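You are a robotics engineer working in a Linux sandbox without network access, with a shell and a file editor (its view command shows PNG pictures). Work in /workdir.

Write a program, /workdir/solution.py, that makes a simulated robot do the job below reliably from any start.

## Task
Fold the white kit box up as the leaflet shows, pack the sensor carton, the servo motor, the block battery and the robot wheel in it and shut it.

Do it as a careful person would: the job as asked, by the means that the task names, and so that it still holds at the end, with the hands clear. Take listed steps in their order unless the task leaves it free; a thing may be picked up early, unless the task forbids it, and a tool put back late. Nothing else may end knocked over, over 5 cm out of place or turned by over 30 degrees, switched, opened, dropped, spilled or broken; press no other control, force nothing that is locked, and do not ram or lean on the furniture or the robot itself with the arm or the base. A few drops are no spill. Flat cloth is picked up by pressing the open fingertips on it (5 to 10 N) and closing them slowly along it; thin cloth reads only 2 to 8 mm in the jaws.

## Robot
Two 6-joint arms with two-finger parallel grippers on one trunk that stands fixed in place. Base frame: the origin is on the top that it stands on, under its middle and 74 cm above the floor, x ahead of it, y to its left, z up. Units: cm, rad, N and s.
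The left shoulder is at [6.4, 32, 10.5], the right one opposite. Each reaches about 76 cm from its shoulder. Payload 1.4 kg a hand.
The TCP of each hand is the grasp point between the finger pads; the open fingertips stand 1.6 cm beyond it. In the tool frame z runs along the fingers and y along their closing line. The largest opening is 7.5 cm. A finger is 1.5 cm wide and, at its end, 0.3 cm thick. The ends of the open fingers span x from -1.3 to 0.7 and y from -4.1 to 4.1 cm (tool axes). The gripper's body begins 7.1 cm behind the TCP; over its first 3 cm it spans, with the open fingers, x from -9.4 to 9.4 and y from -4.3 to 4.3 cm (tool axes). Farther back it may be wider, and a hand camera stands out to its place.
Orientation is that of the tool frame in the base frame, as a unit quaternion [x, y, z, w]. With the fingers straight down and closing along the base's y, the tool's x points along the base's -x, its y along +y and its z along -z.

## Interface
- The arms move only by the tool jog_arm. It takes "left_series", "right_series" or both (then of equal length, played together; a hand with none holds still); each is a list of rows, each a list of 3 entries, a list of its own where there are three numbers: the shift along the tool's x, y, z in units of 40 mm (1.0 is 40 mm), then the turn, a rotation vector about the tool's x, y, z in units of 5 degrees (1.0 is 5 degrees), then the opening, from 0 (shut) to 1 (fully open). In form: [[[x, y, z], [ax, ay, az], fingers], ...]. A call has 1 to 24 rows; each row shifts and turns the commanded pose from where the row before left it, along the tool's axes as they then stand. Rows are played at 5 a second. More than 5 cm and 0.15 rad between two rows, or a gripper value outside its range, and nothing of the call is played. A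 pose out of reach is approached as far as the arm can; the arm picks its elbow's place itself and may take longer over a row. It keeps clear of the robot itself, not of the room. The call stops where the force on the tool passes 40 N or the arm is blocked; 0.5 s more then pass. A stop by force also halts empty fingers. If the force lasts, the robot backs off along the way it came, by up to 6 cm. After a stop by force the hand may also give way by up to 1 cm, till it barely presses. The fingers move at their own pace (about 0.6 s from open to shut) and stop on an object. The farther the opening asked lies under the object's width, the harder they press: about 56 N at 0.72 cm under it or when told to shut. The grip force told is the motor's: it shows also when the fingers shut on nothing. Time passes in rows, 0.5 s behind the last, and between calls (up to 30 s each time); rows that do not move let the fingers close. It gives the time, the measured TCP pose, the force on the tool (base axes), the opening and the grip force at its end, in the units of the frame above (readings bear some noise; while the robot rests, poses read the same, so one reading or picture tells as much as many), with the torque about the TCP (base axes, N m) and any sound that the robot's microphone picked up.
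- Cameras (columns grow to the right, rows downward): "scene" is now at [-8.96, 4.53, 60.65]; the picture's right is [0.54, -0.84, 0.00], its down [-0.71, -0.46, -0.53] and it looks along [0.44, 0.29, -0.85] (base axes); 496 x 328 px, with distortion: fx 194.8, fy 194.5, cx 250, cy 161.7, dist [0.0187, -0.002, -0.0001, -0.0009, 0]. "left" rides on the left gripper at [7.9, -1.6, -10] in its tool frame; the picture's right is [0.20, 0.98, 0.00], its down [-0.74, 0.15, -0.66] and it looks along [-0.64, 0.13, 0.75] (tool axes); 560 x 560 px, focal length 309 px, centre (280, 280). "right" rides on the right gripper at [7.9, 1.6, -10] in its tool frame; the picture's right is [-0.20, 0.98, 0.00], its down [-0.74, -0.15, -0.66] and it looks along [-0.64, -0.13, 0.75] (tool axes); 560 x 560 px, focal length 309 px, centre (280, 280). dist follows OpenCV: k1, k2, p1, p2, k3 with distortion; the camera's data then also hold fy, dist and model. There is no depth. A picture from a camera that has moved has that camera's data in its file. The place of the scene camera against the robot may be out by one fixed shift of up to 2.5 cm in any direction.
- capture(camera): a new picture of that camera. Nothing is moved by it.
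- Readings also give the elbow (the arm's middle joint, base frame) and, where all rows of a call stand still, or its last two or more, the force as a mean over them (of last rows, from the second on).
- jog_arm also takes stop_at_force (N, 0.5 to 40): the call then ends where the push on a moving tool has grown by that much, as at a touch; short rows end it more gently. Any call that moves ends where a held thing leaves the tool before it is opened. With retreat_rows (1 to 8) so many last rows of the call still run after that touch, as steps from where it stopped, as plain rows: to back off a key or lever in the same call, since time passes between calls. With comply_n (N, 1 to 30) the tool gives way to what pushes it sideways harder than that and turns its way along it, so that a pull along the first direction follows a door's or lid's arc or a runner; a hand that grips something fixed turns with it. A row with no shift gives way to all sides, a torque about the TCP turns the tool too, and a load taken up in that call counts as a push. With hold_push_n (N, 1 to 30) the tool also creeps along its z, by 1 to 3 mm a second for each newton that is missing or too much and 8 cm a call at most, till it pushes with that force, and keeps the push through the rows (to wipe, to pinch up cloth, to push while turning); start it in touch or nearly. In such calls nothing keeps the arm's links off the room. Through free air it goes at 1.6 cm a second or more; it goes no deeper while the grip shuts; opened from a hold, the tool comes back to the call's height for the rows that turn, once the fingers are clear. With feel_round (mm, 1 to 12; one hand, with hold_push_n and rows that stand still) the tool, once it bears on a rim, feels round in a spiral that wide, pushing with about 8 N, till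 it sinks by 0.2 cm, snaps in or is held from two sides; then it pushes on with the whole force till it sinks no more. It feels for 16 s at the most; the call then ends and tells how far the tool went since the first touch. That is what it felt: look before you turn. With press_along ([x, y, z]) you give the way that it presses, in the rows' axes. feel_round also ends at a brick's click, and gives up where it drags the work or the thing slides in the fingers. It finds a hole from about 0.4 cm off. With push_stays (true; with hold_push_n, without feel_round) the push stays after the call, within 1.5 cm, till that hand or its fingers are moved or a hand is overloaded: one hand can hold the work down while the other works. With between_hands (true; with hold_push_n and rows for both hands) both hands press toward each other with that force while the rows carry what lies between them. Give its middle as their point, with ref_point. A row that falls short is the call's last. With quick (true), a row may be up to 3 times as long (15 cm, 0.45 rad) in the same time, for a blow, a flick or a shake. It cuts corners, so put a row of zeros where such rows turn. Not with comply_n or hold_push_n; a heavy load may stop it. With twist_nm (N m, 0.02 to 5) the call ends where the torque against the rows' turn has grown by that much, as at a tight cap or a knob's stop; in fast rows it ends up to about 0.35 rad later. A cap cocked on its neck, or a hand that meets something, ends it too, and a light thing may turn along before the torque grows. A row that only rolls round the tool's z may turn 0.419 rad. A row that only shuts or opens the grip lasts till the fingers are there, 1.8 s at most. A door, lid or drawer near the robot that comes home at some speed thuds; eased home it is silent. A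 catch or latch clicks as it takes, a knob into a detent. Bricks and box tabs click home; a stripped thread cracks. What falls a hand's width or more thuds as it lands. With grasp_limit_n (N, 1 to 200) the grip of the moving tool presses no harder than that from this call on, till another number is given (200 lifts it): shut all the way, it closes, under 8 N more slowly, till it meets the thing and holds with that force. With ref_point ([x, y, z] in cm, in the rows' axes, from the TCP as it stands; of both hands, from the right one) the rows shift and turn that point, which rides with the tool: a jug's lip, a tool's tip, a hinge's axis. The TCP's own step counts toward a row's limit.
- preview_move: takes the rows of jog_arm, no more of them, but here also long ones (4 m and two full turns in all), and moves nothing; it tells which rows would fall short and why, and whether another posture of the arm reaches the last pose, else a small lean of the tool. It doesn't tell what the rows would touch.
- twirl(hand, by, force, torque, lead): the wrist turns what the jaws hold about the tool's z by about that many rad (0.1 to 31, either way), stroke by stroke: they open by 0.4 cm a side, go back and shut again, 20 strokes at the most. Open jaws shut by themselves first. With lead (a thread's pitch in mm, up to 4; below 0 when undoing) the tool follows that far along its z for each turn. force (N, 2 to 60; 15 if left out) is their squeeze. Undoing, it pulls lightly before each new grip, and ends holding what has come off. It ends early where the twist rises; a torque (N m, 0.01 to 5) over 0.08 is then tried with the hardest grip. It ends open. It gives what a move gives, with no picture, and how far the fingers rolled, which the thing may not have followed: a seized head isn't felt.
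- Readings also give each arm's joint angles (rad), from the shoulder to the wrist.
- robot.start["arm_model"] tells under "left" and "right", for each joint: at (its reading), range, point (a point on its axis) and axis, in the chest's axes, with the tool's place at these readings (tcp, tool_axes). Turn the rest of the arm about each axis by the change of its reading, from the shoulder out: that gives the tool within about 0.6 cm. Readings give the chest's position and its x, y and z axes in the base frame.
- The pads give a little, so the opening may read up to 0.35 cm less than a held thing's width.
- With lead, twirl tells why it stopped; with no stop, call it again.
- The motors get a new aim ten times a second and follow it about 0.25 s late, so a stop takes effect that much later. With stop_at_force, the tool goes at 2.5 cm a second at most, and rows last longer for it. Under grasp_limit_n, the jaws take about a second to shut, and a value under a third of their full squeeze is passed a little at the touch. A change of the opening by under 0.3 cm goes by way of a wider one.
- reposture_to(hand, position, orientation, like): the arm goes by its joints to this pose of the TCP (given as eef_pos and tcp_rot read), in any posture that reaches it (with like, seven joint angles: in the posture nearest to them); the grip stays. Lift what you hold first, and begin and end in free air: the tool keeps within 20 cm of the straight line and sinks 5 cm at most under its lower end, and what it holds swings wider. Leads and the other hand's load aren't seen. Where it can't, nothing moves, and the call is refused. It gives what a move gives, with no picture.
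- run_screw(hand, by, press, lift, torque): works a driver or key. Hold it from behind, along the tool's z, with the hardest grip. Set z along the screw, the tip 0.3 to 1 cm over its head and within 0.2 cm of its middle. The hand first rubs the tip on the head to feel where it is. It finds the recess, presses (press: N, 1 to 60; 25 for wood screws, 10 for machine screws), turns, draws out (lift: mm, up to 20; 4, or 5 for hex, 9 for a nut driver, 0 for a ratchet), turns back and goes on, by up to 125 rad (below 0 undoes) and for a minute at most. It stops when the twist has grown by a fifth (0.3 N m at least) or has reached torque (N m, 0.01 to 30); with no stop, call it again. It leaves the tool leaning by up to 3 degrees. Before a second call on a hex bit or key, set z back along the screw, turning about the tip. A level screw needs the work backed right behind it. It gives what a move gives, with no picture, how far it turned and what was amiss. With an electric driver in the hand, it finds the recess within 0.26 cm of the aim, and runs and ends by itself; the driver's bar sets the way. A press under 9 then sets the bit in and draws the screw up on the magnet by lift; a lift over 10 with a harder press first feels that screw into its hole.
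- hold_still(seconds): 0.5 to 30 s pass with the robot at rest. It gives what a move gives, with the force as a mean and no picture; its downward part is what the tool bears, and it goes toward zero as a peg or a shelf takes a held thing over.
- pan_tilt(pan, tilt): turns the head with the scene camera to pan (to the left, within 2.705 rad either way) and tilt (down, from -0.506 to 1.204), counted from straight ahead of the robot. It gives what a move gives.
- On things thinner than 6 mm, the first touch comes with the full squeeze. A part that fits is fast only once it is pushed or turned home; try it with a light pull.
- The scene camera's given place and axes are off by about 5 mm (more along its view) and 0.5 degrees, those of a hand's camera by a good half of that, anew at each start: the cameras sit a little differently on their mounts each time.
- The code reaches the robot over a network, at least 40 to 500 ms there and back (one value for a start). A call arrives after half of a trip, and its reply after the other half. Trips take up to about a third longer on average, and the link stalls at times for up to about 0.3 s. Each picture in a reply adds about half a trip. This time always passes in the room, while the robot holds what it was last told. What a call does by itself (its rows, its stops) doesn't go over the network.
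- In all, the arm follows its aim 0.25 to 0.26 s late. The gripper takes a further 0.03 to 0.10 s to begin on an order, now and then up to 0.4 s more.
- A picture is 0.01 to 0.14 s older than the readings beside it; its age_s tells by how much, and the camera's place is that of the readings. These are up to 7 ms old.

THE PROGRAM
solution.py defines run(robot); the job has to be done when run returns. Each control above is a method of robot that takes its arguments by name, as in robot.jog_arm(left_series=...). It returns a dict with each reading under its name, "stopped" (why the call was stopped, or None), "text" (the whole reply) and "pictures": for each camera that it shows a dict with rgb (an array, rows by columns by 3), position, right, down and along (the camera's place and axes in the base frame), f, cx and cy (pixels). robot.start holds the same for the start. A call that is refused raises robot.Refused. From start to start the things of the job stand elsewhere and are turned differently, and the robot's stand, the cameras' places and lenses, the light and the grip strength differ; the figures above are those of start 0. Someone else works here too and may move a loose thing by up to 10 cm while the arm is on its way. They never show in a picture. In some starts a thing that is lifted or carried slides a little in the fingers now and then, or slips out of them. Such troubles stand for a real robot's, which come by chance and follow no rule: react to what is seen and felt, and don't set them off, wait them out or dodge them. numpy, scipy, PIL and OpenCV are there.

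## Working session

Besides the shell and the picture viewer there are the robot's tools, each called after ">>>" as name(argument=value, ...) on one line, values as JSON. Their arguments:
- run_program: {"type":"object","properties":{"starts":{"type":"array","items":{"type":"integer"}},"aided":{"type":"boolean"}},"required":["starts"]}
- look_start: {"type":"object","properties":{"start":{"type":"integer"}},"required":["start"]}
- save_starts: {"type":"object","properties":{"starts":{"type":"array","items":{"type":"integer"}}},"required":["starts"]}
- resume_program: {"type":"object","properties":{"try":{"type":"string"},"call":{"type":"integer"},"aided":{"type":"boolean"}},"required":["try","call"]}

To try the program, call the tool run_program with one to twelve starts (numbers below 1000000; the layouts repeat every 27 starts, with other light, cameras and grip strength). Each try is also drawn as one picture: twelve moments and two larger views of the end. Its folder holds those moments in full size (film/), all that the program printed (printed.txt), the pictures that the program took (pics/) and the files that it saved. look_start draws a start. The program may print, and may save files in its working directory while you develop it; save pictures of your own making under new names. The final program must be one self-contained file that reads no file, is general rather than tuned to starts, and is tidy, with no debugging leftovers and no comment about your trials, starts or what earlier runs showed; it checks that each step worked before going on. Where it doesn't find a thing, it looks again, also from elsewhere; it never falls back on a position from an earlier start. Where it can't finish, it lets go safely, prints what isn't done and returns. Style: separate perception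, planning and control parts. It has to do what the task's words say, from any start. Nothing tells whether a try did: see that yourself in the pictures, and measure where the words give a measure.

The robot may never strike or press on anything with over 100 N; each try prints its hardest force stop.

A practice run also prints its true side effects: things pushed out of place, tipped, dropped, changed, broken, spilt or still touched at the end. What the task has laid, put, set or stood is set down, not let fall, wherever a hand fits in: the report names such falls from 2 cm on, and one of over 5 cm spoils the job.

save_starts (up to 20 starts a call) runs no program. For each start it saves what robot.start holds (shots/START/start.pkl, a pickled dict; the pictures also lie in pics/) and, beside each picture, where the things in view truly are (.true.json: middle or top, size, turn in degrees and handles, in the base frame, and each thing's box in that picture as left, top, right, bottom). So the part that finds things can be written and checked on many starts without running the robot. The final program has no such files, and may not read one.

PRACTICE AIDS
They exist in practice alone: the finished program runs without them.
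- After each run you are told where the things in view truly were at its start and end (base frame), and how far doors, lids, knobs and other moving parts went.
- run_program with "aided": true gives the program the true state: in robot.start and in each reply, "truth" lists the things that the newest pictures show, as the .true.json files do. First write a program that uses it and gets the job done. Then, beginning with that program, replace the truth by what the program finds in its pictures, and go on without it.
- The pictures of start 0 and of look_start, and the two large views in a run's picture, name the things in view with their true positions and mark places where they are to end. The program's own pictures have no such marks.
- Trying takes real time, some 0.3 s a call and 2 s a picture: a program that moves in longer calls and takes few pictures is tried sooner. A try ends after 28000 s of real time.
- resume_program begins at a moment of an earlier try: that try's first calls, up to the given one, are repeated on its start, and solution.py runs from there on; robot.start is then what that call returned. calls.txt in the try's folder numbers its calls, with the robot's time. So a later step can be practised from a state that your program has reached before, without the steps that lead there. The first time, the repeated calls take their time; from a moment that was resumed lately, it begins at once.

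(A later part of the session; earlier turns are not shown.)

```bash
cd /workdir; cat dev/harness.py; cat /tmp/t3.py; cat src/d_control.py; cat src/f_run.py
```

```text
# ---------------------------------------------------------------- development harness
import pickle, time
np.set_printoptions(precision=2, suppress=True, linewidth=170)
RESUME = None
SHORT = {'bottom': 'b', 'front wall': 'FW', 'wall top': 'WT', 'inner wall': 'IW', 'back wall': 'BW', 'lid': 'LID', 'flap': 'FL'}
TRUE = {'front wall': 'front wall', 'wall top': 'wall top', 'inner wall': 'inner wall', 'back wall': 'back wall', 'lid': 'lid', 'flap': 'lid flap'}
for s_, n_ in ((1, 'right'), (-1, 'left')):
    for k_, t_, a_ in (('side', 'side', 'S'), ('front ear', 'front ear', 'fe'), ('back ear', 'back ear', 'be'), ('wing', 'lid wing', 'W')):
        TRUE[k_, s_] = n_ + ' ' + t_; SHORT[k_, s_] = a_ + '+-'[s_ < 0]

class Rec:
    def __init__(self, robot):
        self.r = robot; self.start = robot.start; self.Refused = robot.Refused; self.log = [('start', {}, dict(robot.start))]; self.states = {}
    def __getattr__(self, n):
        def f(**k):
            out = getattr(self.r, n)(**k); self.log.append((n, k, dict(out)))
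            for key in out:
                if 'out of reach' in key or 'heard' in key: print('  !', key, out[key])
            return out
        return f

class Dev(Job):
    CHEAT = False; MOST_TIME = 2150; CONTACTS = 0; VIEW = (20, 25, (0, 0, 3), 44); SHOW = ()
    def __init__(self, robot, sim=None):
        Job.__init__(self, robot); self.sim = sim; self.E = self.estimate; self.mem = {}; self.ims = []; self.shown = {}; self.seen = {}; self.choice = None
        if RESUME:
            st = pickle.loads(bytes.fromhex(RESUME)); vars(self.E).update(st['E']); vars(self.arms).update(st['arms']); self.mem = st['mem']
            self.holding = {h: Stop(**v) for h, v in st.get('holding', {}).items()}
        if sim:
            self.room.walls = np.array([[0, -1, 55.]]); self.room.table_edges = np.array([[-1, 0, 47.]]); self.look('left'); self.tray = np.array([30., 70, 0]); self.check_tray = self.views_of = lambda *a: None
    def mark(self, name):
        if self.sim: return
        self.robot.states[name] = (len(self.robot.log) - 1, pickle.dumps(dict(E={k: v for k, v in vars(self.E).items() if k != 'last_fit'}, mem=self.mem,
            holding={h: vars(s) for h, s in self.holding.items()}, arms={k: v for k, v in vars(self.arms).items() if k not in ('robot', 'estimate', 'reading', 'carrying')})))
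    def things(self): return {t['name'].replace('white kit box ', ''): t for t in self.robot.log[-1][2].get('truth', [])}
    def true_angles(self):
        if self.sim: A = self.sim.angles(); return {k: A[v] for k, v in TRUE.items()}
        T = self.things(); self.seen.update({k: T[v]['now'] for k, v in TRUE.items() if v in T}); return self.seen
    def look(self, hand):
        if self.sim:
            o, B = self.sim.true_box(); self.E.place_box([*o[:2], np.arctan2(B[1, 0], B[0, 0])], .1, .01); self.E.angles.update(self.true_angles())
            self.E.angle_spread = {k: 0.7 for k in HINGES}; return True
        before = {k: v for k, v in vars(self.E).items() if k != 'last_fit'}; before = pickle.dumps(before)
        ok = Job.look(self, hand); f = self.E.last_fit; T = self.true_angles(); self.fresh = {k for k, v in TRUE.items() if v in self.things()}
        self.robot.states.setdefault('looks', []).append((len(self.robot.log) - 1, hand, before, dict(T)))
        off = ' '.join('%s%.0f~%.0f(%.0f)' % (SHORT[k], self.angles[k], self.E.angle_spread[k], a) for k, a in T.items() if k in self.fresh and abs(a - self.angles[k]) > 3.5)
        if off or not ok: print('  look', hand[0], ok, f and '%.0f %.2f' % (f.weight, f.support), off)
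        if self.CHEAT: self.E.angles.update(T)
        return ok
    STEP = 0
    def follow(self, hand, stops, grip_limit=None):
        if not self.STEP or len(stops) < 14 or grip_limit: return Job.follow(self, hand, stops, grip_limit)
        for i in range(0, len(stops), self.STEP): Job.follow(self, hand, stops[i:i + self.STEP]); self.note('step', hand)
    def tip(self, hand, finger=0):
        p, R = self.arms.pose(hand); return (p + R @ fingertip(finger, self.arms.width(hand)) - self.E.origin) @ self.E.heading
    def note(self, tag, hand=None):
        if tag.startswith('steer') and int(tag.split()[1].split('/')[0])%4: return
        out = '%-7s t%.0f ' % (tag, self.arms.reading['time'])
        if tag == 'ready' and self.choice:
            out += '[%.1f %s %s] ' % (self.choice[0], self.choice[1][0], ' '.join(str(np.round(o, 1)[:2] if isinstance(o, np.ndarray) else SHORT.get(o, o)) for o in self.choice[2]))
            for h, s in self.holding.items(): out += 'hold %s lean %.0f ' % (s.place[:2], np.degrees(np.arccos(-s.axes[2, 2])))
        elif hand:
            t = self.tip(hand); out += '%s F%s w%.2f ' % (t.round(1), (self.arms.push(hand, self.E.origin + self.E.heading @ t) @ self.E.heading).round(0), self.arms.width(hand))
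        if tag in ('touch', 'lifted'): out += '%s %s g%.0f ' % (self.tip(hand, 1).round(1), self.tip(hand, -1).round(1), self.arms.reading[hand + '_gripper_force'])
        A = dict(self.true_angles()) or dict(self.angles); out += ' '.join('%s%.0f' % (SHORT[k] + '=', a) for k, a in A.items() if abs(a - self.shown.get(k, 0)) > 1.4)
        self.shown.update({k: a for k, a in A.items() if abs(a - self.shown.get(k, 0)) > 1.4})
        if self.sim:
            o, B = self.sim.true_box(); m = (o - self.E.origin) @ self.E.heading; a = np.degrees(to_rotvec(B @ self.E.heading.T))
            if np.abs(m).max() > .15 or np.abs(a).max() > 1: out += ' box %s %s' % (m.round(1), a.round(0))
            if self.sim.hits: out += ' HITS %s' % self.sim.hits; self.sim.hits = {}
            if self.CONTACTS: out += ' | ' + ', '.join('%s/%s %.0f' % (a, b, f) for (a, b), f in self.sim.contacts().items() if f > self.CONTACTS and 'table' not in a + b and 'bottom' not in a + b).replace('right', 'r').replace('left', 'l').replace('finger', 'f')
            if tag in self.SHOW: self.ims.append(self.sim.render(*self.VIEW, label=tag))
        elif 'white kit box' in self.things():
            b = self.things()['white kit box']; b = (b['centre'], b['yaw'], b['tilt'])
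            if b != self.shown.get('box'): out += ' box %s %s t%s' % b; self.shown['box'] = b
        if tag in ('slid', 'end'): out += ' est %s' % (self.E.x[36:] * [1, 1, 57.3]).round(1)
        print(out)

def run(robot):
    rec = Rec(robot)
    try: main(Dev(rec))
    finally:
        pickle.dump(rec.log, open('log.pkl', 'wb')); pickle.dump(rec.states, open('states.pkl', 'wb'))

def why(d, task, top=3):
    out = []; P = d.planner; panels = raised_panels([task.still])
    for cost, option, stops in task.paths:
        tcp, axes, opening, force = (np.array([getattr(s, k) for s in stops]) for k in ('tcp', 'axes', 'opening', 'force'))
        for hand in HANDS:
            q, m = P.reach(hand, tcp, axes, force); c, r = arm_balls(hand, q, opening); k = BLADE_BALLS
            g = [m, d.room.fixed_clearance(c[0, :, k:], r[k:]), body_clearance(hand, c, r).min(0), d.room.box_clearance(c[0, :, task.touching:], r[task.touching:], panels)]
            out.append((round(min(x.min() for x in g), 1), hand, option, [(round(float(x.min()), 1), int(x.argmin())) for x in g], len(stops), q[0, m.argmin()]))
    for o in sorted(out, key=lambda o: -o[0])[:top]: print(*o)

import sys; sys.path.insert(0,'/workdir/tools')
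from scan import *
log,st=load('043_start5'); ed=np.array([[1,0,38.],[-1,0,40],[0,1,73],[0,-1,49]])
for i in (511,532,553,573,592):
    r=log[i][2]; E=estimate_at(st,i); rd=[x[2] for x in log[:i] if 'left_eef_pos' in x[2]][-1]; h=log[i][1]['camera']
    q=inverse(h,np.array(rd[h+'_eef_pos']),Rotation.from_quat(rd[h+'_tcp_rot']).as_matrix())[0]
    v=View(r['pictures'][h]); E.correct(v,h,q); hide_own_hand(v,*E.true_pose(h,q),rd[h+'_gripper_width']); T={t['name']:t for t in r['truth']}; o=str(i); t0=time.time()
    for n in PARTS:
        p=spot_part([v],n,ed)
        if p is None: o+=' | -'; continue
        p,y,s=fit_part(v,n,p); o+=' | %.2f'%s
        if n in T: o+=' %s %.0f'%((p-T[n]['centre'])[:2].round(1),(np.degrees(y)-T[n]['yaw']+180)%360-180)
    print(o,'%.1fs'%(time.time()-t0))


# ======================================================================================================
# Control
# ======================================================================================================

class Blocked(Exception):
    pass


class Arms:
    """Drives both arms to true poses, making up for the give and the friction of their joints."""

    def __init__(self, robot, estimate):
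        self.robot, self.estimate, self.reading, self.clicks = robot, estimate, robot.start, 0
        self.aim, self.carrying = {hand: self.joints(hand) for hand in HANDS}, {}
        self.goal, self.trail = dict(self.aim), {hand: [q] for hand, q in self.aim.items()}
        self.lead = {hand: np.zeros(6) for hand in HANDS}
        self.opening = {hand: min(self.width(hand), FULL_OPENING) for hand in HANDS}

    def read_pose(self, hand):
        return np.array(self.reading[hand + '_eef_pos']), Rotation.from_quat(self.reading[hand + '_tcp_rot']).as_matrix()

    def joints(self, hand):
        return inverse(hand, *self.read_pose(hand))[0]

    def width(self, hand):
        return float(self.reading[hand + '_gripper_width'])

    def pose(self, hand):
        return self.estimate.true_pose(hand, self.joints(hand))

    def push(self, hand, at):
        """The force that the hand exerts at a place, give or take the joints' friction."""
        J = jacobian(hand, self.joints(hand), at)[:3] / 100
        weights = 1 / (JOINT_LAG * JOINT_STIFFNESS)
        torques = (self.aim[hand] - self.joints(hand)) * JOINT_STIFFNESS
        return np.linalg.lstsq(J.T * weights[:, None], torques * weights, rcond=None)[0]

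    def lag_and_give(self, hand, stop):
        """How far the hand is short of a stop, and how far the stop's force deflects it."""
        (p, R), J = self.pose(hand), jacobian(hand, self.joints(hand), stop.place)[:3]
        return stop.place - p - R @ stop.point, J @ (J.T @ stop.force / 100 / JOINT_STIFFNESS)

    def aims_for(self, hand, stops):
        aims = []
        for stop in stops:
            q = within_limits(hand, self.estimate.joints_for(hand, stop.tcp, stop.axes))
            self.lead[hand] = np.clip(self.lead[hand] + 3 * (q - self.goal[hand]), -JOINT_LAG, JOINT_LAG)
            self.goal[hand] = q
            self.trail[hand].append(q)
            load = jacobian(hand, q, stop.place)[:3].T @ stop.force / 100
            aims.append((q + self.lead[hand] + load / JOINT_STIFFNESS, stop.opening))
        return aims

    def follow(self, paths, grip_limit=None):
        """Plays a path of stops, five a second, for one hand or for both together."""
        self.play({hand: self.aims_for(hand, stops) for hand, stops in paths.items()}, grip_limit)

    def travel(self, hand, waypoints, opening):
        """Goes through free air by way of these joint angles."""
        self.lead[hand] = np.clip(3 * (waypoints[-1] - ([self.goal[hand]] + waypoints)[-2]), -JOINT_LAG, JOINT_LAG)
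        self.goal[hand], self.trail[hand] = waypoints[-1], [self.goal[hand], *waypoints]
        self.play({hand: [(q, opening) for q in waypoints[:-1] + [waypoints[-1] + self.lead[hand]]]})

    def retrace(self, hand):
        """Goes back along the way that the arm has come since it was last in free air."""
        trail = self.trail[hand]
        way = trail[np.linalg.norm(np.array(trail) - self.joints(hand), axis=1).argmin()::-1]
        self.travel(hand, way[:-2] + way[-2:][:1], self.opening[hand])

    def settle(self, hand, tolerance=0.12):
        """Works off what the joints' friction has left between the hand and its last stop."""
        for _ in range(3):
            error = self.goal[hand] - self.joints(hand)
            each = jacobian(hand, self.goal[hand], forward(hand, self.goal[hand])[0])[:3] * error
            if np.linalg.norm(each.sum(1)) < tolerance:
                return
            pulling = self.aim[hand] - self.joints(hand)
            lead = np.where(pulling * error > 0, np.clip(pulling, -1.5 * JOINT_LAG, 1.5 * JOINT_LAG), 0)
            lead = np.sign(error) * np.maximum(abs(lead), JOINT_LAG)
            self.lead[hand] = np.where(np.linalg.norm(each, axis=0) > tolerance / 3, lead, self.aim[hand] - self.goal[hand])
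            self.play({hand: [(self.goal[hand] + self.lead[hand], self.opening[hand])]})

    def rows_for(self, hand, aims):
        poses = [forward(hand, q) for q in [self.aim[hand]] + [q for q, _ in aims]]
        return [[((b - a) @ R / 4).tolist(), (to_rotvec(R.T @ S) / np.radians(5)).tolist(), float(np.clip(opening / FULL_OPENING, 0, 1))]
                for (a, R), (b, S), (_, opening) in zip(poses, poses[1:], aims)]

    def play(self, aims, grip_limit=None):
        count = max(map(len, aims.values()))
        last, fine = dict(self.aim), {hand: [] for hand in aims}
        for i in range(count):
            step = {hand: path[min(i, len(path) - 1)] for hand, path in aims.items()}
            step = {hand: (within_limits(hand, q), opening) for hand, (q, opening) in step.items()}
            n = max(rows_needed(hand, last[hand], q) for hand, (q, _) in step.items())
            for hand, (q, opening) in step.items():
                fine[hand] += [(last[hand] + (q - last[hand]) * (k + 1) / n, opening) for k in range(n)]
                last[hand] = q
        for i in range(0, max(map(len, fine.values())), 24):
            part = {hand: path[i:i + 24] for hand, path in fine.items()}
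            options = {hand + '_series': self.rows_for(hand, path) for hand, path in part.items()}
            if grip_limit is not None:
                options['grasp_limit_n'] = grip_limit
            try:
                self.reading = self.robot.jog_arm(**options)
            except self.robot.Refused as refusal:
                self.goal.update({hand: self.joints(hand) for hand in part})
                raise Blocked(str(refusal)) from refusal
            self.clicks += str(self.reading.get('heard')).count('click')
            for hand, path in part.items():
                self.aim[hand], self.opening[hand] = path[-1]
            stopped, held = self.reading['stopped'], {hand: [(self.aim[hand], self.opening[hand])] for hand in HANDS}
            short = [hand for hand in part if any(key.startswith(hand) and 'out of reach' in key for key in self.reading)]
            for hand in HANDS if stopped else short:
                self.aim[hand] = self.joints(hand)
            slipped = re.search(r'row (\d+).*left the tool', stopped or '')
            if slipped and not self.carrying:
                return self.play({**held, **{hand: path[i + int(slipped[1]) - 1:] for hand, path in fine.items()}})
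            if slipped:
                self.carrying.clear()
            if stopped or short:
                self.goal.update({hand: self.aim[hand] for hand in (HANDS if stopped else short)})
                raise Blocked(stopped or f'the {short[0]} hand does not reach there')

    def wait(self, seconds):
        self.reading = self.robot.hold_still(seconds=seconds)
        self.clicks += str(self.reading.get('heard')).count('click')


def rows_needed(hand, a, b):
    for n in itertools.count(1):
        p, R = forward(hand, np.linspace(a, b, n + 1))
        cosines = (np.einsum('nij,nij->n', R[1:], R[:-1]) - 1) / 2
        if np.linalg.norm(np.diff(p, axis=0), axis=1).max() < 4.5 and cosines.min() > np.cos(0.145):
            return n


def run(robot):
    Job(robot).carry_out()
```

```bash
cd /workdir; cat src/c_shapes.py | head -300
```

```text
# ------------------------------------------------------------------------------------------------------
# The hands' paths for each fold, in the box frame. A path is a list of legs, each a list of stops: the
# first leg leads from a hover to just short of the card, the last one away from it.
# ------------------------------------------------------------------------------------------------------

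CREASE = 1.7  # N cm that each cm of a crease resists with, once it is bent by ELASTIC degrees
ELASTIC = 14


def hanging(blades, lean=(0, 0, 0)):
    """Tool axes with the fingers down and their blades toward `blades`; the wrist then leans by `lean` degrees."""
    return from_rotvec(np.radians(skew(Z) @ lean)) @ frame(-Z, skew(Z) @ blades)


def leans(along, across, out):
    """Leans of the wrist along the direction `out` and across it."""
    return [a * out + b * np.cross(Z, out) for a in along for b in across]


def flank(axes, direction, opening, finger):
    """The line along a finger, or along both shut fingers, that leads in this direction.

    Gives its end at the tip, in the tool frame, and its slope toward the tip, in the box frame.
    """
    points = []
    for z, back, thick in FINGER_SECTIONS[:2]:
        half = np.array([(FINGER_FRONT - back) / 2, thick / (1 + abs(finger)), 0])
        rim = half * (direction @ axes)
        middle = np.array([FINGER_FRONT - half[0], finger * (opening + thick) / 2, z])
        points.append(middle + half * rim / np.hypot(np.linalg.norm(rim), 0.1 * half[0]))
    slope = points[0] - points[1]
    return points[0], axes @ slope / slope[2]


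def push_on(name, angles, rim, inward, bite, axes, force=0.0, gap=0.0, opening=0.0, finger=0):
    """A finger on the outside of a panel, `bite` past the place `rim` on its edge (as the blank lies flat)."""
    R, t = placement(name, angles)
    outside = -R[:, 2]
    point, slope = flank(axes, -outside, opening, finger)
    off_face = max(slope @ outside, 0)
    away = unit(outside - slope * off_face / (slope @ slope))
    depth = slope if off_face > 0 else R @ inward + R @ np.cross(inward, Z) * (slope @ R @ np.cross(inward, Z))
    place = R @ [*rim, 0] + t + bite * depth + gap * away
    place[2] = max(place[2], np.clip(0.36 * (R @ [*rim, 0] + t)[2], 0.25, 0.6))
    return Stop(place, axes, opening, point, -force * away)


def tip_on(name, angles, spot, axes, force=0.0, gap=0.0, opening=0.0, finger=0):
    """A fingertip on the outside of a panel, at this spot (as the blank lies flat)."""
    R, t = placement(name, angles)
    return Stop(R @ [*spot, -gap] + t, axes, opening, flank(axes, R[:, 2], opening, finger)[0], force * R[:, 2])


def pinch_on(name, angles, spot, axes, opening=0.0):
    """The fingertips on both faces of a panel, at this spot (as the blank lies flat)."""
    R, t = placement(name, angles)
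    return Stop(R @ [*spot, CARD / 2] + t, axes, opening)


def from_above(stop, height):
    return stop.but(place=stop.place * [1, 1, 0] + max(height, stop.place[2] + 1.5) * Z, force=np.zeros(3))


HOLD_SPOTS = {'bottom': ((-4, 0, 2, 4), (-5, 0, 5)), 'front wall': ((9,), (-4, 0, 4)), 'back wall': ((-9,), (-4, 0, 4)),
              'lid': ((-13.5, -17.5, -21), (-4.5, 0, 4.5))}


@functools.cache
def hold_options(name):
    """Where a hand can press the box down by this panel: places, tool axes, points of the tool, and costs.

    A flat panel is pressed with the fingertips, the top of a standing wall with the sloping backs of the fingers.
    """
    if name in WALLS:
        out, point = name[1] * Y, np.array([-1.2, 0, 0.95])
        spots = [(u, name[1] * HALF_WIDTH, WALL + CARD / 2) for u in (1.5, 3, 4.2)]
        axes = [turn(Y, np.radians(sway)) @ hanging(turn(Z, np.radians(yaw)) @ out, lean * turn(Z, np.radians(yaw)) @ out)
                for lean in (32, 43) for sway in (-20, 0, 20) for yaw in (-40, -20, 0, 20, 40)]
        costs = [1.5 * abs(a[2, 1]) + 0.8 * abs(a[0, 2]) + abs(a[2, 2] + 0.73) for a in axes]
    elif name == 'wall top':
        spots, point = [(HALF_LENGTH - 0.55, v, WALL + 0.5) for v in (-6.2, -5, -3.5, 3.5, 5, 6.2)], np.array([-1.2, 0, 0.95])
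        ways = [(level(yaw + half), sway) for half in (0, 180) for yaw in (-60, -45, -25, 0, 25, 45, 60) for sway in (-25, 0, 25)]
        axes = [turn(way, np.radians(sway)) @ hanging(way, (45 if way[0] < 0 else 39) * way) for way, sway in ways]
        costs = [abs(sway) / 60 + 1 - abs(way[0]) for way, sway in ways]
    else:
        spots, point = list(itertools.product(*HOLD_SPOTS[name], [CARD])), fingertip(0, 0)
        tilts = [0 * X] + [size * level(way) for size in (15, 30, 42) for way in range(0, 360, 30)]
        axes = [hanging(level(yaw), lean) for lean in tilts for yaw in range(0, 360, 45)]
        costs = [0.8 * (1 + a[2, 2]) for a in axes]
    return np.repeat(spots, len(axes), 0), np.tile(axes, (len(spots), 1, 1)), np.tile(point, (len(spots) * len(axes), 1)), np.tile(costs, len(spots))


def hovers(places):
    """The shifts from places where the box is held down to the stops before them, the farthest first."""
    outward = np.sign(places[..., 1:2]) * Y
    if places[..., 2].max() < 1:
        return [0 * outward + 5.7 * Z, 0 * outward + 0.7 * Z]
    if abs(places[..., 1]).min() > HALF_WIDTH - 0.1:
        return [2.5 * outward + 4.5 * Z, 2.5 * outward + 1.1 * Z, 0 * outward + 0.9 * Z]
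    return [4 * outward + 3.2 * Z, 0 * outward + 3.2 * Z, 0 * outward + Z]


def way_into(hold):
    """The stops from a hover to a hold."""
    light = hold.but(force=np.zeros(3))
    return [light.shifted(by) for by in hovers(hold.place)] + [light, hold]


class Task:
    """One piece of work on the box: the options for the working hand, each with a cost, and the path of each.

    `outcome` has the angles that hinges are expected to be left at, with their spreads.
    """

    hold_on, hold_force, options, backed, least_worth, touching, hands = (), 20, (), (), -0.6, BLADE_BALLS, HANDS
    hold_clears, slack, dwell, sequel, retry_cost, crosswise = tuple(PANELS), 0.0, 0, None, 0.1, False

    def __init__(self, angles, name):
        self.name, self.outcome = name, {}
        self.angles = self.still = dict(angles)
        self.states, self.near, self.facing = [self.angles], np.zeros(3), np.zeros(3)

    def legs(self, *option):
        raise NotImplementedError

    @property
    def after(self):
        return {**self.angles, **{name: angle for name, (angle, _) in self.outcome.items()}}

    def paths(self):
        return [(cost, option, [stop for leg in self.legs(*option) for stop in leg[:-1:3] + leg[-1:]]) for cost, option in self.options]


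# Panels with a free edge: a place on the crease, the way out from it, and how far the edge lies.
LEAVES = {'inner wall': ((11.7, 0), X, 4.7), 'flap': ((-23.63, 0), -X, 3.85)}
LEAVES.update({('side', s): ((0, 8.15 * s), s * Y, 4.69) for s in (1, -1)})
LEAVES.update({('wing', s): ((-18.9, 7.72 * s), s * Y, 3.82) for s in (1, -1)})


def free_to_bend(angles, name):
    """Whether no later fold stands in the way of bending a panel far over."""
    return all(angles[ear, name[1]] < 40 for ear in ('front ear', 'back ear')) if name in WALLS else angles['back wall'] + angles['lid'] < 9


class EdgeLift(Task):
    """One finger pins the card short of a crease while the other lifts the edge beyond it by friction.

    The squeeze that lifts is bounded by the friction of the pinning finger, which therefore presses hard.
    """

    FIRST_PRESS, PUSH, SPAN = 18, 5, 6.9
    EFFORTS = (25, 20, 0.012), (27, 22, 0.03), (26, 17, 0.012), (28, 25, 0.03)  # press, squeeze and dip of the outer finger, try after try
    press, squeeze, dip = EFFORTS[0]
    touching, least_worth, retry_cost = 0, 0, 0.3

    @staticmethod
    def due(angles, name, tries):
        return sum(angles[hinge] for hinge in FRONT_PARTS) < 9 if name == 'inner wall' else angles[name] < 11 and free_to_bend(angles, name)

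    def __init__(self, angles, name):
        super().__init__(angles, name)
        crease, self.out, self.length = LEAVES[name]
        self.hinges = ('wall top', name) if name == 'inner wall' else (name,)
        self.start, self.end = max(sum(angles[hinge] for hinge in self.hinges), 0), 43 if name in WALLS else 53
        self.outcome = {hinge: (0.4 * self.end / len(self.hinges), 9) for hinge in self.hinges}
        self.inset = self.SPAN - self.length
        self.anchor = self.near = np.array([*crease, CARD]) - self.inset * self.out
        self.backed, self.still = [self.anchor + self.SPAN * self.out], {**angles, **{hinge: 0 for hinge in self.hinges}}
        free = 3.5 if name in WALLS or name == 'flap' else 1.6
        self.options = [(abs(sway) / 12 + abs(along) / 30, (finger, sway, along))
                        for finger in (1, -1) for sway in (0, -5, 5, -10, 10) for along in (0, -free, free)]

    def edge(self, angle):
        a = np.radians(angle)
        return np.array([self.inset + self.length * np.cos(a), self.length * np.sin(a)]) + CARD / 2 * np.array([np.sin(a), -1 - np.cos(a)])

    def legs(self, finger, sway, along):
        def stop(tilt, opening, press=0.0, share=0.0, shut=False):
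            axes = turn(self.out, np.radians(sway)) @ frame(self.out * np.sin(tilt) - Z * np.cos(tilt), self.out * finger)
            between_tips = finger * opening * share * Y
            return Stop(self.anchor + along * np.cross(Z, self.out) + axes @ between_tips, axes, spans[-1] - 1.2 if shut else min(opening, FULL_OPENING),
                        fingertip(-finger, opening) + between_tips, -press * Z - self.PUSH * shut * self.out)

        flat = np.arctan2(-CARD, self.edge(self.start)[0])
        bite = self.edge(self.start) @ [-np.sin(flat), np.cos(flat)]
        edges = [self.edge(angle) for angle in np.arange(self.start, self.end + 1, 3)]
        tilts = [np.arctan2(e[1], e[0]) - np.arcsin(bite / np.linalg.norm(e)) for e in edges]
        spans = [e @ [np.cos(tilt), np.sin(tilt)] for e, tilt in zip(edges, tilts)]
        ready, seated, free = stop(flat, FULL_OPENING), flat - self.dip, stop(tilts[-1], FULL_OPENING)
        pinned = stop(seated, FULL_OPENING, self.FIRST_PRESS, 0.15)
        gripping = [stop(seated, spans[0], press, 0.15, True) for press in np.linspace(self.FIRST_PRESS, self.press, 3)]
        braced = [pinned.but(force=pinned.force - push * self.out) for push in np.arange(1, self.PUSH + 0.1, 0.8)]
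        return [[ready.shifted(6 * Z), ready.shifted(0.6 * Z)], through([ready.shifted(0.6 * Z), ready, pinned]) + braced, gripping[:1], gripping[1:],
                [stop(tilt, span, self.press, 0, True) for tilt, span in zip(tilts[1:], spans[1:])],
                [stop(tilts[-1], spans[-1] + more, press) for more, press in ((0.3, 20), (0.7, 15), (1.1, 9), (1.1, 4))] +
                [free.shifted(0.3 * Z), free.shifted(4 * Z)]]


class Overbend(Task):
    """Takes a panel that is off the table far past upright, so that it springs back to about upright."""

    @staticmethod
    def due(angles, name, tries):
        upright = 70 if name in WALLS else (96 if name == 'flap' else 90) - 2 * max(tries - 2, 0)
        return angles[name] < upright and free_to_bend(angles, name)

    def __init__(self, angles, name):
        super().__init__(angles, name)
        self.end, rest, self.hold_on, self.dwell = (143, 85, ('bottom',), 22) if name in WALLS else (172, 102, ('lid',), 12)
        self.outcome = {name: (rest, 12)}
        crease, self.out, self.length = LEAVES[name]
        self.width = np.ptp(PANELS[name].outline @ np.cross(self.out, Z)[:2])
        self.near, self.rim = np.array([*crease, 0]), crease + self.length * self.out[:2]
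        self.states = [{**angles, name: angle} for angle in np.linspace(angles[name], self.end, 5)]
        scoop = np.interp(angles[name], (12, 45), (28, 15))
        self.options = [(abs(out - scoop) / 40 + abs(across) / 80 + (blades % 180 > 0) / 10, (blades, out, across))
                        for blades in range(0, 181, 45) for out in (8, 18, 28) for across in (-30, -15, 0, 15, 30)]

    def legs(self, blades, out, across):
        def at(angle, **how):
            beside, lean = np.cross(self.out, Z), np.interp(angle, (50, 130), (out, min(out, 15)))
            axes = hanging(turn(Z, np.radians(blades)) @ beside, lean * self.out + across * beside)
            return push_on(self.name, {**self.angles, self.name: angle}, self.rim, -self.out, 1.25, axes, **how)

        start, torque = self.angles[self.name], CREASE * self.width
        levers = (15, 70, 100), (0.6 * self.length, self.length, self.length - 0.9)
        arc = [at(a, force=torque * min(1, 0.25 + (a - start) / max(start, ELASTIC + 0.6 * start)) / np.interp(a, *levers))
               for a in np.linspace(start, self.end, int((self.end - start) / 8) + 2)]
        back = [at(a, force=torque * share / self.length) for a, share in np.linspace((self.end, 0.7), (85, 0), 6)[1:]]
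        touch, clear = at(start), at(70, gap=0.8)
        ready = touch.shifted(2.2 * self.out)
        return [[from_above(ready.shifted(self.out), 7), ready], between(ready, touch, 0.8), arc, back + [clear, from_above(clear, 7)]]


class EarFold(Task):
    """A fingertip sweeps an ear round. It pushes low and leans off the card, so that the side hardly tilts."""

    hold_force, end = 14, 162

    @staticmethod
    def due(angles, name, tries):
        return angles[name] < (60 if tries else 68) and angles['front wall' if name in FRONT_EARS else 'back wall'] < 25

    def __init__(self, angles, name):
        super().__init__(angles, name)
        self.mirror, side = np.array([1 if name in FRONT_EARS else -1, name[1], 0]), ('side', name[1])
        self.outcome = {name: (84, 12), side: (angles[side], 6)}
        self.states = [{**angles, name: angle} for angle in np.linspace(angles[name], self.end, 6)]
        self.hold_on, self.near = ('bottom', 'back wall' if self.mirror[0] > 0 else 'front wall'), 3 * self.mirror
        self.facing = self.mirror * X
        self.options = [(np.linalg.norm(lean) / 50 + abs(blades) / 200, (blades, lean))
                        for blades in (0, 15, -15) for lean in leans((-10, 5, 20), (-15, 0, 15), X)]

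    def legs(self, blades, lean):
        def at(angle, **how):
            angles, toward, leaning = {**self.angles, self.name: angle}, level(blades) * self.mirror, lean * self.mirror
            outside = -placement(self.name, angles)[0][:, 2]
            overhang = np.degrees(np.arctan(flank(hanging(toward, leaning), -outside, 0, 0)[1] @ outside))
            leaning = leaning + max(0, overhang + np.interp(angle, (50, 90, 140), (6, -6, 2))) * unit(outside * [1, 1, 0])
            return tip_on(self.name, angles, (10.8, 8.85) * self.mirror[:2], hanging(toward, leaning), **how)

        start, rest = self.angles[self.name], max(self.end / 2, self.angles[self.name])
        arc = [at(a, force=a / 60) for a in np.linspace(start, self.end, int((self.end - start) / 9) + 2)]
        ready, clear = at(start, gap=1.3), at(rest - 10, gap=0.6)
        return [[from_above(ready, 7), ready], arc, [at(a) for a in np.linspace(self.end - 10, rest, 7)] + [clear, from_above(clear, 7)]]


class FrontRoll(Task):
    """Rolls front wall, wall top and inner wall up over the ears, and squeezes them into a double wall.

    Once the front wall stands, one finger pushes the inner wall over and down while the other comes to back the front wall.
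    An inner wall that has been bent before is too limp to raise the front wall by; then the backing finger raises that.
    """

    hold_on, hold_force, least_worth, crosswise = ('bottom',), 22, -0.7, True
    # The leading fingertip's u and z, the share of the lean that is left, the opening, and the push along u and z.
    OVER_AND_DOWN = ((5.6, 7.5, 1, 4.4, -4, -1.5), (4.8, 7.0, 1, 4.2, -3.5, -4), (4.2, 6.3, 1, 3.7, -2.7, -5.5), (3.8, 5.3, 1, 3.5, -2, -7),
                     (3.7, 4.2, 0.9, 3.8, -1.5, -8), (4.0, 3.1, 0.5, 3.2, -0.5, -7), (4.7, 2.2, 0.1, 2.2, 0, -3))

    @staticmethod
    def due(angles, name, tries):
        return angles['front wall'] < 75 or angles['wall top'] + angles['inner wall'] < 150

    def __init__(self, angles, name):
        super().__init__(angles, name)
        self.outcome = dict.fromkeys(FRONT_PARTS, (90, 3))
        self.still, self.limp = {**angles, **dict.fromkeys(FRONT_PARTS, 0)}, angles['wall top'] + angles['inner wall'] > 50
        self.states, self.near = [self.raised(wall) for wall in np.linspace(angles['front wall'], 90, 5)], np.array([-4, 0, 0])
        self.options = [(abs(v) / 3 + (across / 35) ** 2 + cost, (blades, v, out, across)) for blades in (1, -1) for v in (-2, 0, 2)
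                        for out, cost in (((40, 0), (33, 0.3)) if self.limp else ((28, 0), (20, 0.2))) for across in (-30, -15, 0, 15, 30)]

    def sequel(self, hand, option):
        return FrontLatch(self.angles, hand, *option[:2], option[3])

    def raised(self, wall):
        give = min((wall - self.angles['front wall']) / 2, 8 * (not self.limp))
        return {**self.angles, 'front wall': wall, **{name: self.angles[name] + give for name in FRONT_PARTS[1:]}}
```

```bash
cd /workdir; sed -n 301,540p src/c_shapes.py
```

```text
    def legs(self, blades, v, out, across):
        def axes(share):
            return hanging(blades * Y, share * out * X + across * Y)

        def at(wall, **how):
            if self.limp:
                rim = np.interp(self.angles['wall top'] + self.angles['inner wall'], (65, 100), (11.9, 10.9))
                return push_on('front wall', self.raised(wall), (rim, v), -X, 0.85, axes(1), opening=FULL_OPENING, finger=-finger, **how)
            return push_on('inner wall', self.raised(wall), (16.4, v), -X, np.interp(wall, (10, 50), (1.3, 2)), axes(1),
                           opening=np.interp(wall, (20, 60), (0, 4.4)), finger=finger, **how)

        finger, start, end = -int(np.sign(axes(1)[0, 1])), self.angles['front wall'], 90 if self.limp else 84
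        up = [at(wall, force=np.interp(wall - start, (0, 8, 70), (1.5, 4, 3)) + self.limp * (wall - start) / 10)
              for wall in np.linspace(start, end, int(abs(end - start) / 5) + 2)]
        over = [Stop((u, v, z), axes(share), opening, fingertip(finger, opening), (along, 0, down))
                for u, z, share, opening, along, down in self.OVER_AND_DOWN if self.limp or u < max(up[-1].place[0], 4.75)]
        if self.limp:
            up += [up[-1].but(opening=opening, point=up[-1].point + finger * (FULL_OPENING - opening) / 2 * Y) for opening in np.linspace(7, 3.8, 9)]
            over = [stop.but(force=stop.force - 5 * X) for stop in over[3:]]
        ready = at(start, gap=2.2)
        return [[from_above(ready, 7 + 2 * self.limp), ready], [at(start, gap=1.1)] + up + through(up[-1:] + over, 0.6),
                [FrontLatch.pinch(blades, v, across)] * 3]


class FrontLatch(Task):
    """One hand keeps the double wall together while the other presses its top down, till the tabs catch."""

    hold_on, hold_force, hold_clears = ('wall top',), 26, WALLS + BACK_EARS

    def __init__(self, angles, hand, blades, v, across):
        super().__init__({**angles, **dict.fromkeys(FRONT_PARTS, 90)}, 'wall top')
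        self.still, self.near, self.hands, self.key = {}, HALF_LENGTH * X, (hand,), (hand, blades, v)
        self.options = [(abs(lean - across) / 80, (blades, v, lean)) for lean in (-40, -30, -15, 0, 15, 30, 40)]

    @staticmethod
    def pinch(blades, v, across):
        return Stop([HALF_LENGTH - 0.36, v, 2.2], hanging(blades * Y, across * Y), 0.0)

    def legs(self, *option):
        return [[self.pinch(*option)]]


class LidLift(Task):
    """Takes a standing wing between the fingers and lifts the lid by it, so far that it stays off the table.

    Where the hand turns less than the lid does, the wing pivots between the pads.
    """

    hold_on, hold_force = ('bottom',), 22
    options = [((first - last) / 70, (s, first, last)) for s in (1, -1) for first in (-40, -25, -10, 5) for last in {first, -40, -55} if last <= first]

    @staticmethod
    def due(angles, name, tries):
        return angles['back wall'] < 11

    def __init__(self, angles, name):
        super().__init__(angles, name)
        self.near, self.outcome = np.array([-3, 0, 0]), {'back wall': (20, 8), 'lid': (1, 5)}
        self.states = [{**angles, 'back wall': wall, 'lid': lid} for wall, lid in np.linspace((angles['back wall'], angles['lid']), (48, 7), 11)]

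    def legs(self, s, first, last):
        stops, bend = [], {('wing', s): np.clip(self.angles['wing', s], 90, 105)}
        for angles, lean in zip(self.states, np.radians(np.linspace(first, last, len(self.states)))):
            wing = placement(('wing', s), {**angles, **bend})[0]
            axes = frame(wing @ [-np.sin(lean), -s * np.cos(lean), 0], -s * wing[:, 2])
            lift = placement('lid', angles)[0][:, 2] * min(len(stops), 2.5)
            stops.append(pinch_on(('wing', s), {**angles, **bend}, (-18.5, 9.2 * s), axes).but(force=lift))
        ready, rest = stops[0].but(opening=3.0), stops[4].but(force=np.zeros(3))
        free = rest.but(opening=3.0)
        return [[from_above(ready, 7), ready], stops[:1] * 2, stops, stops[-2:4:-1] + [rest, free, free, free.backed(5)]]


class LidSwing(Task):
    """A finger behind the lid brings the back wall upright and swings the lid on, till both have turned by `end`.

    It pushes upward as much as it can: a level push would bend the lid's crease before that of the back wall.
    """

    HELD_TILL, BITES = 143, ((20, 85, 105, 125, 143, 180), (2.2, 5, 5, 2.4, 3, 2.5))
    hold_on, dwell, crosswise = ('bottom',), 6, True
    options = [(abs(v) / 10 + abs(across) / 60 + abs(out - 42) / 50 + (blades % 180 > 0) / 5, (blades, v, out, across))
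               for blades in range(0, 181, 45) for v in (-4, 0, 4) for out in (30, 42) for across in (-35, -18, 0, 18, 35)]

    @staticmethod
    def due(angles, name, tries):
        return angles['back wall'] < 33

    def __init__(self, angles, name, end=106):
        super().__init__(angles, name)
        self.outcome = {'back wall': (45, 10), 'lid': (3, 8)}
        self.start, self.end, self.near = angles['back wall'] + angles['lid'], end, np.array([-2, 0, 0])
        self.states = [self.swung(total) for total in np.linspace(self.start, min(end, self.HELD_TILL), 8)]

    def swung(self, total):
        wall = min(total - self.angles['lid'] - min((total - self.start) / 2, 8), 90)
        return {**self.angles, 'back wall': wall, 'lid': total - wall}

    def at(self, total, option, **how):
        blades, v, out, across = option
        axes = hanging(turn(Z, np.radians(blades)) @ Y, -np.interp(total, (70, 130), (out, 20)) * X + across * Y)
        return push_on('lid', self.swung(total), (-23.63, v), X, np.interp(total, *self.BITES), axes, **how)

    def arc(self, start, end, option, **how):
        return [self.at(total, option, **how) for total in np.linspace(start, end, int(abs(end - start) / 4) + 2)]

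    def approach(self, option):
        ready = self.at(self.start, option, gap=1.3)
        return [from_above(ready.backed(4), 7), ready.backed(4), ready]

    def legs(self, *option):
        clear = self.at(45, option, gap=1.5)
        return [self.approach(option), self.arc(self.start, self.end, option, force=2),
                self.arc(self.end, 45, option)[1::2] + [clear, clear.backed(5)]]


class LidShut(LidSwing):
    """Swings the lid home. The holding hand has to make way for the wings; from then on the push is plumb, so that the box does not skid."""

    hold_on, hold_clears, least_worth = WALLS, LID_PARTS, -0.9

    @staticmethod
    def due(angles, name, tries):
        return angles['back wall'] + angles['lid'] < 174

    def __init__(self, angles, name):
        super().__init__(angles, name, 180)
        self.outcome = {'back wall': (90, 3), 'lid': (88, 8)}

    def at(self, total, option, **how):
        stop, plumb = super().at(total, option, **how), np.interp(total, (120, 138), (0, 1))
        return stop.but(force=(1 - plumb) * stop.force - plumb * 1.5 * np.linalg.norm(stop.force) * Z)

    def legs(self, *option):
        shut = self.at(180, option, force=7)
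        return [self.approach(option), self.arc(self.start, self.HELD_TILL, option, force=2.2),
                self.arc(self.HELD_TILL, 178, option, force=2.2)[1:], [self.at(180, option, force=4.5), shut, shut],
                [self.at(180, option), from_above(shut, 9)]]


class Slide(Task):
    """Takes a wall between the fingers and slides the box through these poses, given in its own present frame."""

    def __init__(self, angles, poses, walls=(*WALLS, 'front wall')):
        super().__init__(angles, 'box')
        self.poses, self.still = poses, {}
        walls = [name for name in walls if angles[name] > 60]
        self.options = [(abs(lean) / 40 + 1.2 * (name == 'front wall'), (name, blades, lean))
                        for name in walls for blades in (1, -1) for lean in (-30, -15, 0, 15, 30)]

    def legs(self, name, blades, lean):
        along, middle = (Y, (HALF_LENGTH - 0.35) * X) if name == 'front wall' else (X, name[1] * (HALF_WIDTH + 0.1) * Y)
        grip = Stop(middle + 2.4 * Z - blades * along, hanging(blades * along, lean * along), 0.0)
        lift = -0.1 if name == 'front wall' else 0.2  # a pull on the front wall would draw its tabs
        way = [grip.seen_from(np.array([u, v, lift]), turn(Z, yaw)) for u, v, yaw in self.poses]
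        ready, down = grip.but(opening=4.0), way[-1].shifted(-max(lift, 0) * Z)
        free = down.but(opening=3.5)
        return [[from_above(ready, 7), ready], [grip, grip], through([grip] + way, 1.5, 0.08) + [down], [free, free, from_above(free, 7)]]


class Square(Slide):
    """Sets a side upright by shutting the fingers on it."""

    @staticmethod
    def due(angles, name, tries):
        return abs(angles[name] - 90) > (13 + 2 * tries if tries else 5) and angles['front wall'] < 65

    def __init__(self, angles, name):
        super().__init__({**angles, name: 90}, np.zeros((1, 3)), [name])
        self.name, self.outcome = name, {name: (87, 4)}


class Part:
    """A part to pack, as last seen: the middle of its underside and its axes, length first, in the base frame."""

    def __init__(self, name, place, yaw):
        self.name, self.place, self.axes = name, np.array(place, float), turn(Z, yaw)
        self.size, self.slot = (np.array(values) for values in PARTS[name])
        self.round = self.size[0] == self.size[1]

    def seen_at(self, place, yaw):
        """The same part at a new place, and by how much it has turned; a half turn makes no difference."""
        before = np.arctan2(self.axes[1, 0], self.axes[0, 0])
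        turned = 0 if self.round else (yaw - before + np.pi / 2) % np.pi - np.pi / 2
        return Part(self.name, place, before + turned), abs(turned)

    def packed(self, origin, heading):
        """Whether it lies in the box, clear of where the wings and the flap go."""
        rim = self.place + 2.4 * np.array([level(a) for a in range(0, 360, 30)]) if self.round else self.corners()
        u, v, _ = ((rim - origin) @ heading).T
        return -6.6 < u.min() and u.max() < 5.2 and abs(v).max() < 7.3

    def across(self, yaw):
        return self.size[0] if yaw % 180 else self.size[1]

    def grip(self, yaw, lean):
        """The stop that takes it, in its own frame, with the fingers still open."""
        return Stop(0.45 * Z, hanging(level(yaw), lean * level(yaw)), min(self.across(yaw) + 2.4, FULL_OPENING))

    def corners(self):
        return self.place + block(self.size) @ self.axes.T


class Pack(Task):
    """Sets a part down at its place in the box, with its length across the box."""

    HEIGHT, touching, least_worth, slack = 7.6, 0, -0.6, 0.6

    def __init__(self, angles, part, hand, grips):
        super().__init__(angles, part.name)
        self.part, self.hands = part, (hand,)
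        turns = range(0, 360, 30) if part.round else (90, 270)
        self.options = [(cost + 0.3 * abs(level(yaw + by)[1]), (yaw, lean, by)) for cost, (yaw, lean) in grips for by in turns]

    def legs(self, yaw, lean, by):
        grip = self.part.grip(yaw, lean)
        free = grip.seen_from(np.array([*self.part.slot, CARD]), turn(Z, np.radians(by))).but(opening=self.part.across(yaw) + 0.7)
        down = free.but(opening=free.opening - 1.9)
        return [[from_above(down, self.HEIGHT), down.shifted(1.2 * Z)], through([down.shifted(1.2 * Z), down, down.but(force=-3 * Z)], 0.4),
                [down, free, free, free, from_above(free, self.HEIGHT)]]


# The folds before packing, stage by stage. The panels of one stage may be taken in any order.
STAGES = ((WALLS, (EdgeLift, Overbend)), (('inner wall',), (EdgeLift,)), (FRONT_EARS + BACK_EARS, (EarFold,)), (WALLS, (Square,)),
          (('front wall',), (FrontRoll,)), (LID_EDGES, (EdgeLift, Overbend)), (('back wall',), (LidLift, LidSwing)))


LAST_STAGE = ('lid',), (LidShut,)


def agenda(angles, stages, first, tries):
    """The tasks that are left of these stages, beginning with the panel `first`."""
    for names, kinds in stages:
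        for name, kind in itertools.product(sorted(names, key=lambda name: name != first), kinds):
            if kind.due(angles, name, tries[kinds, name]):
                task = kind(angles, name)
                angles = task.after
                yield task
```

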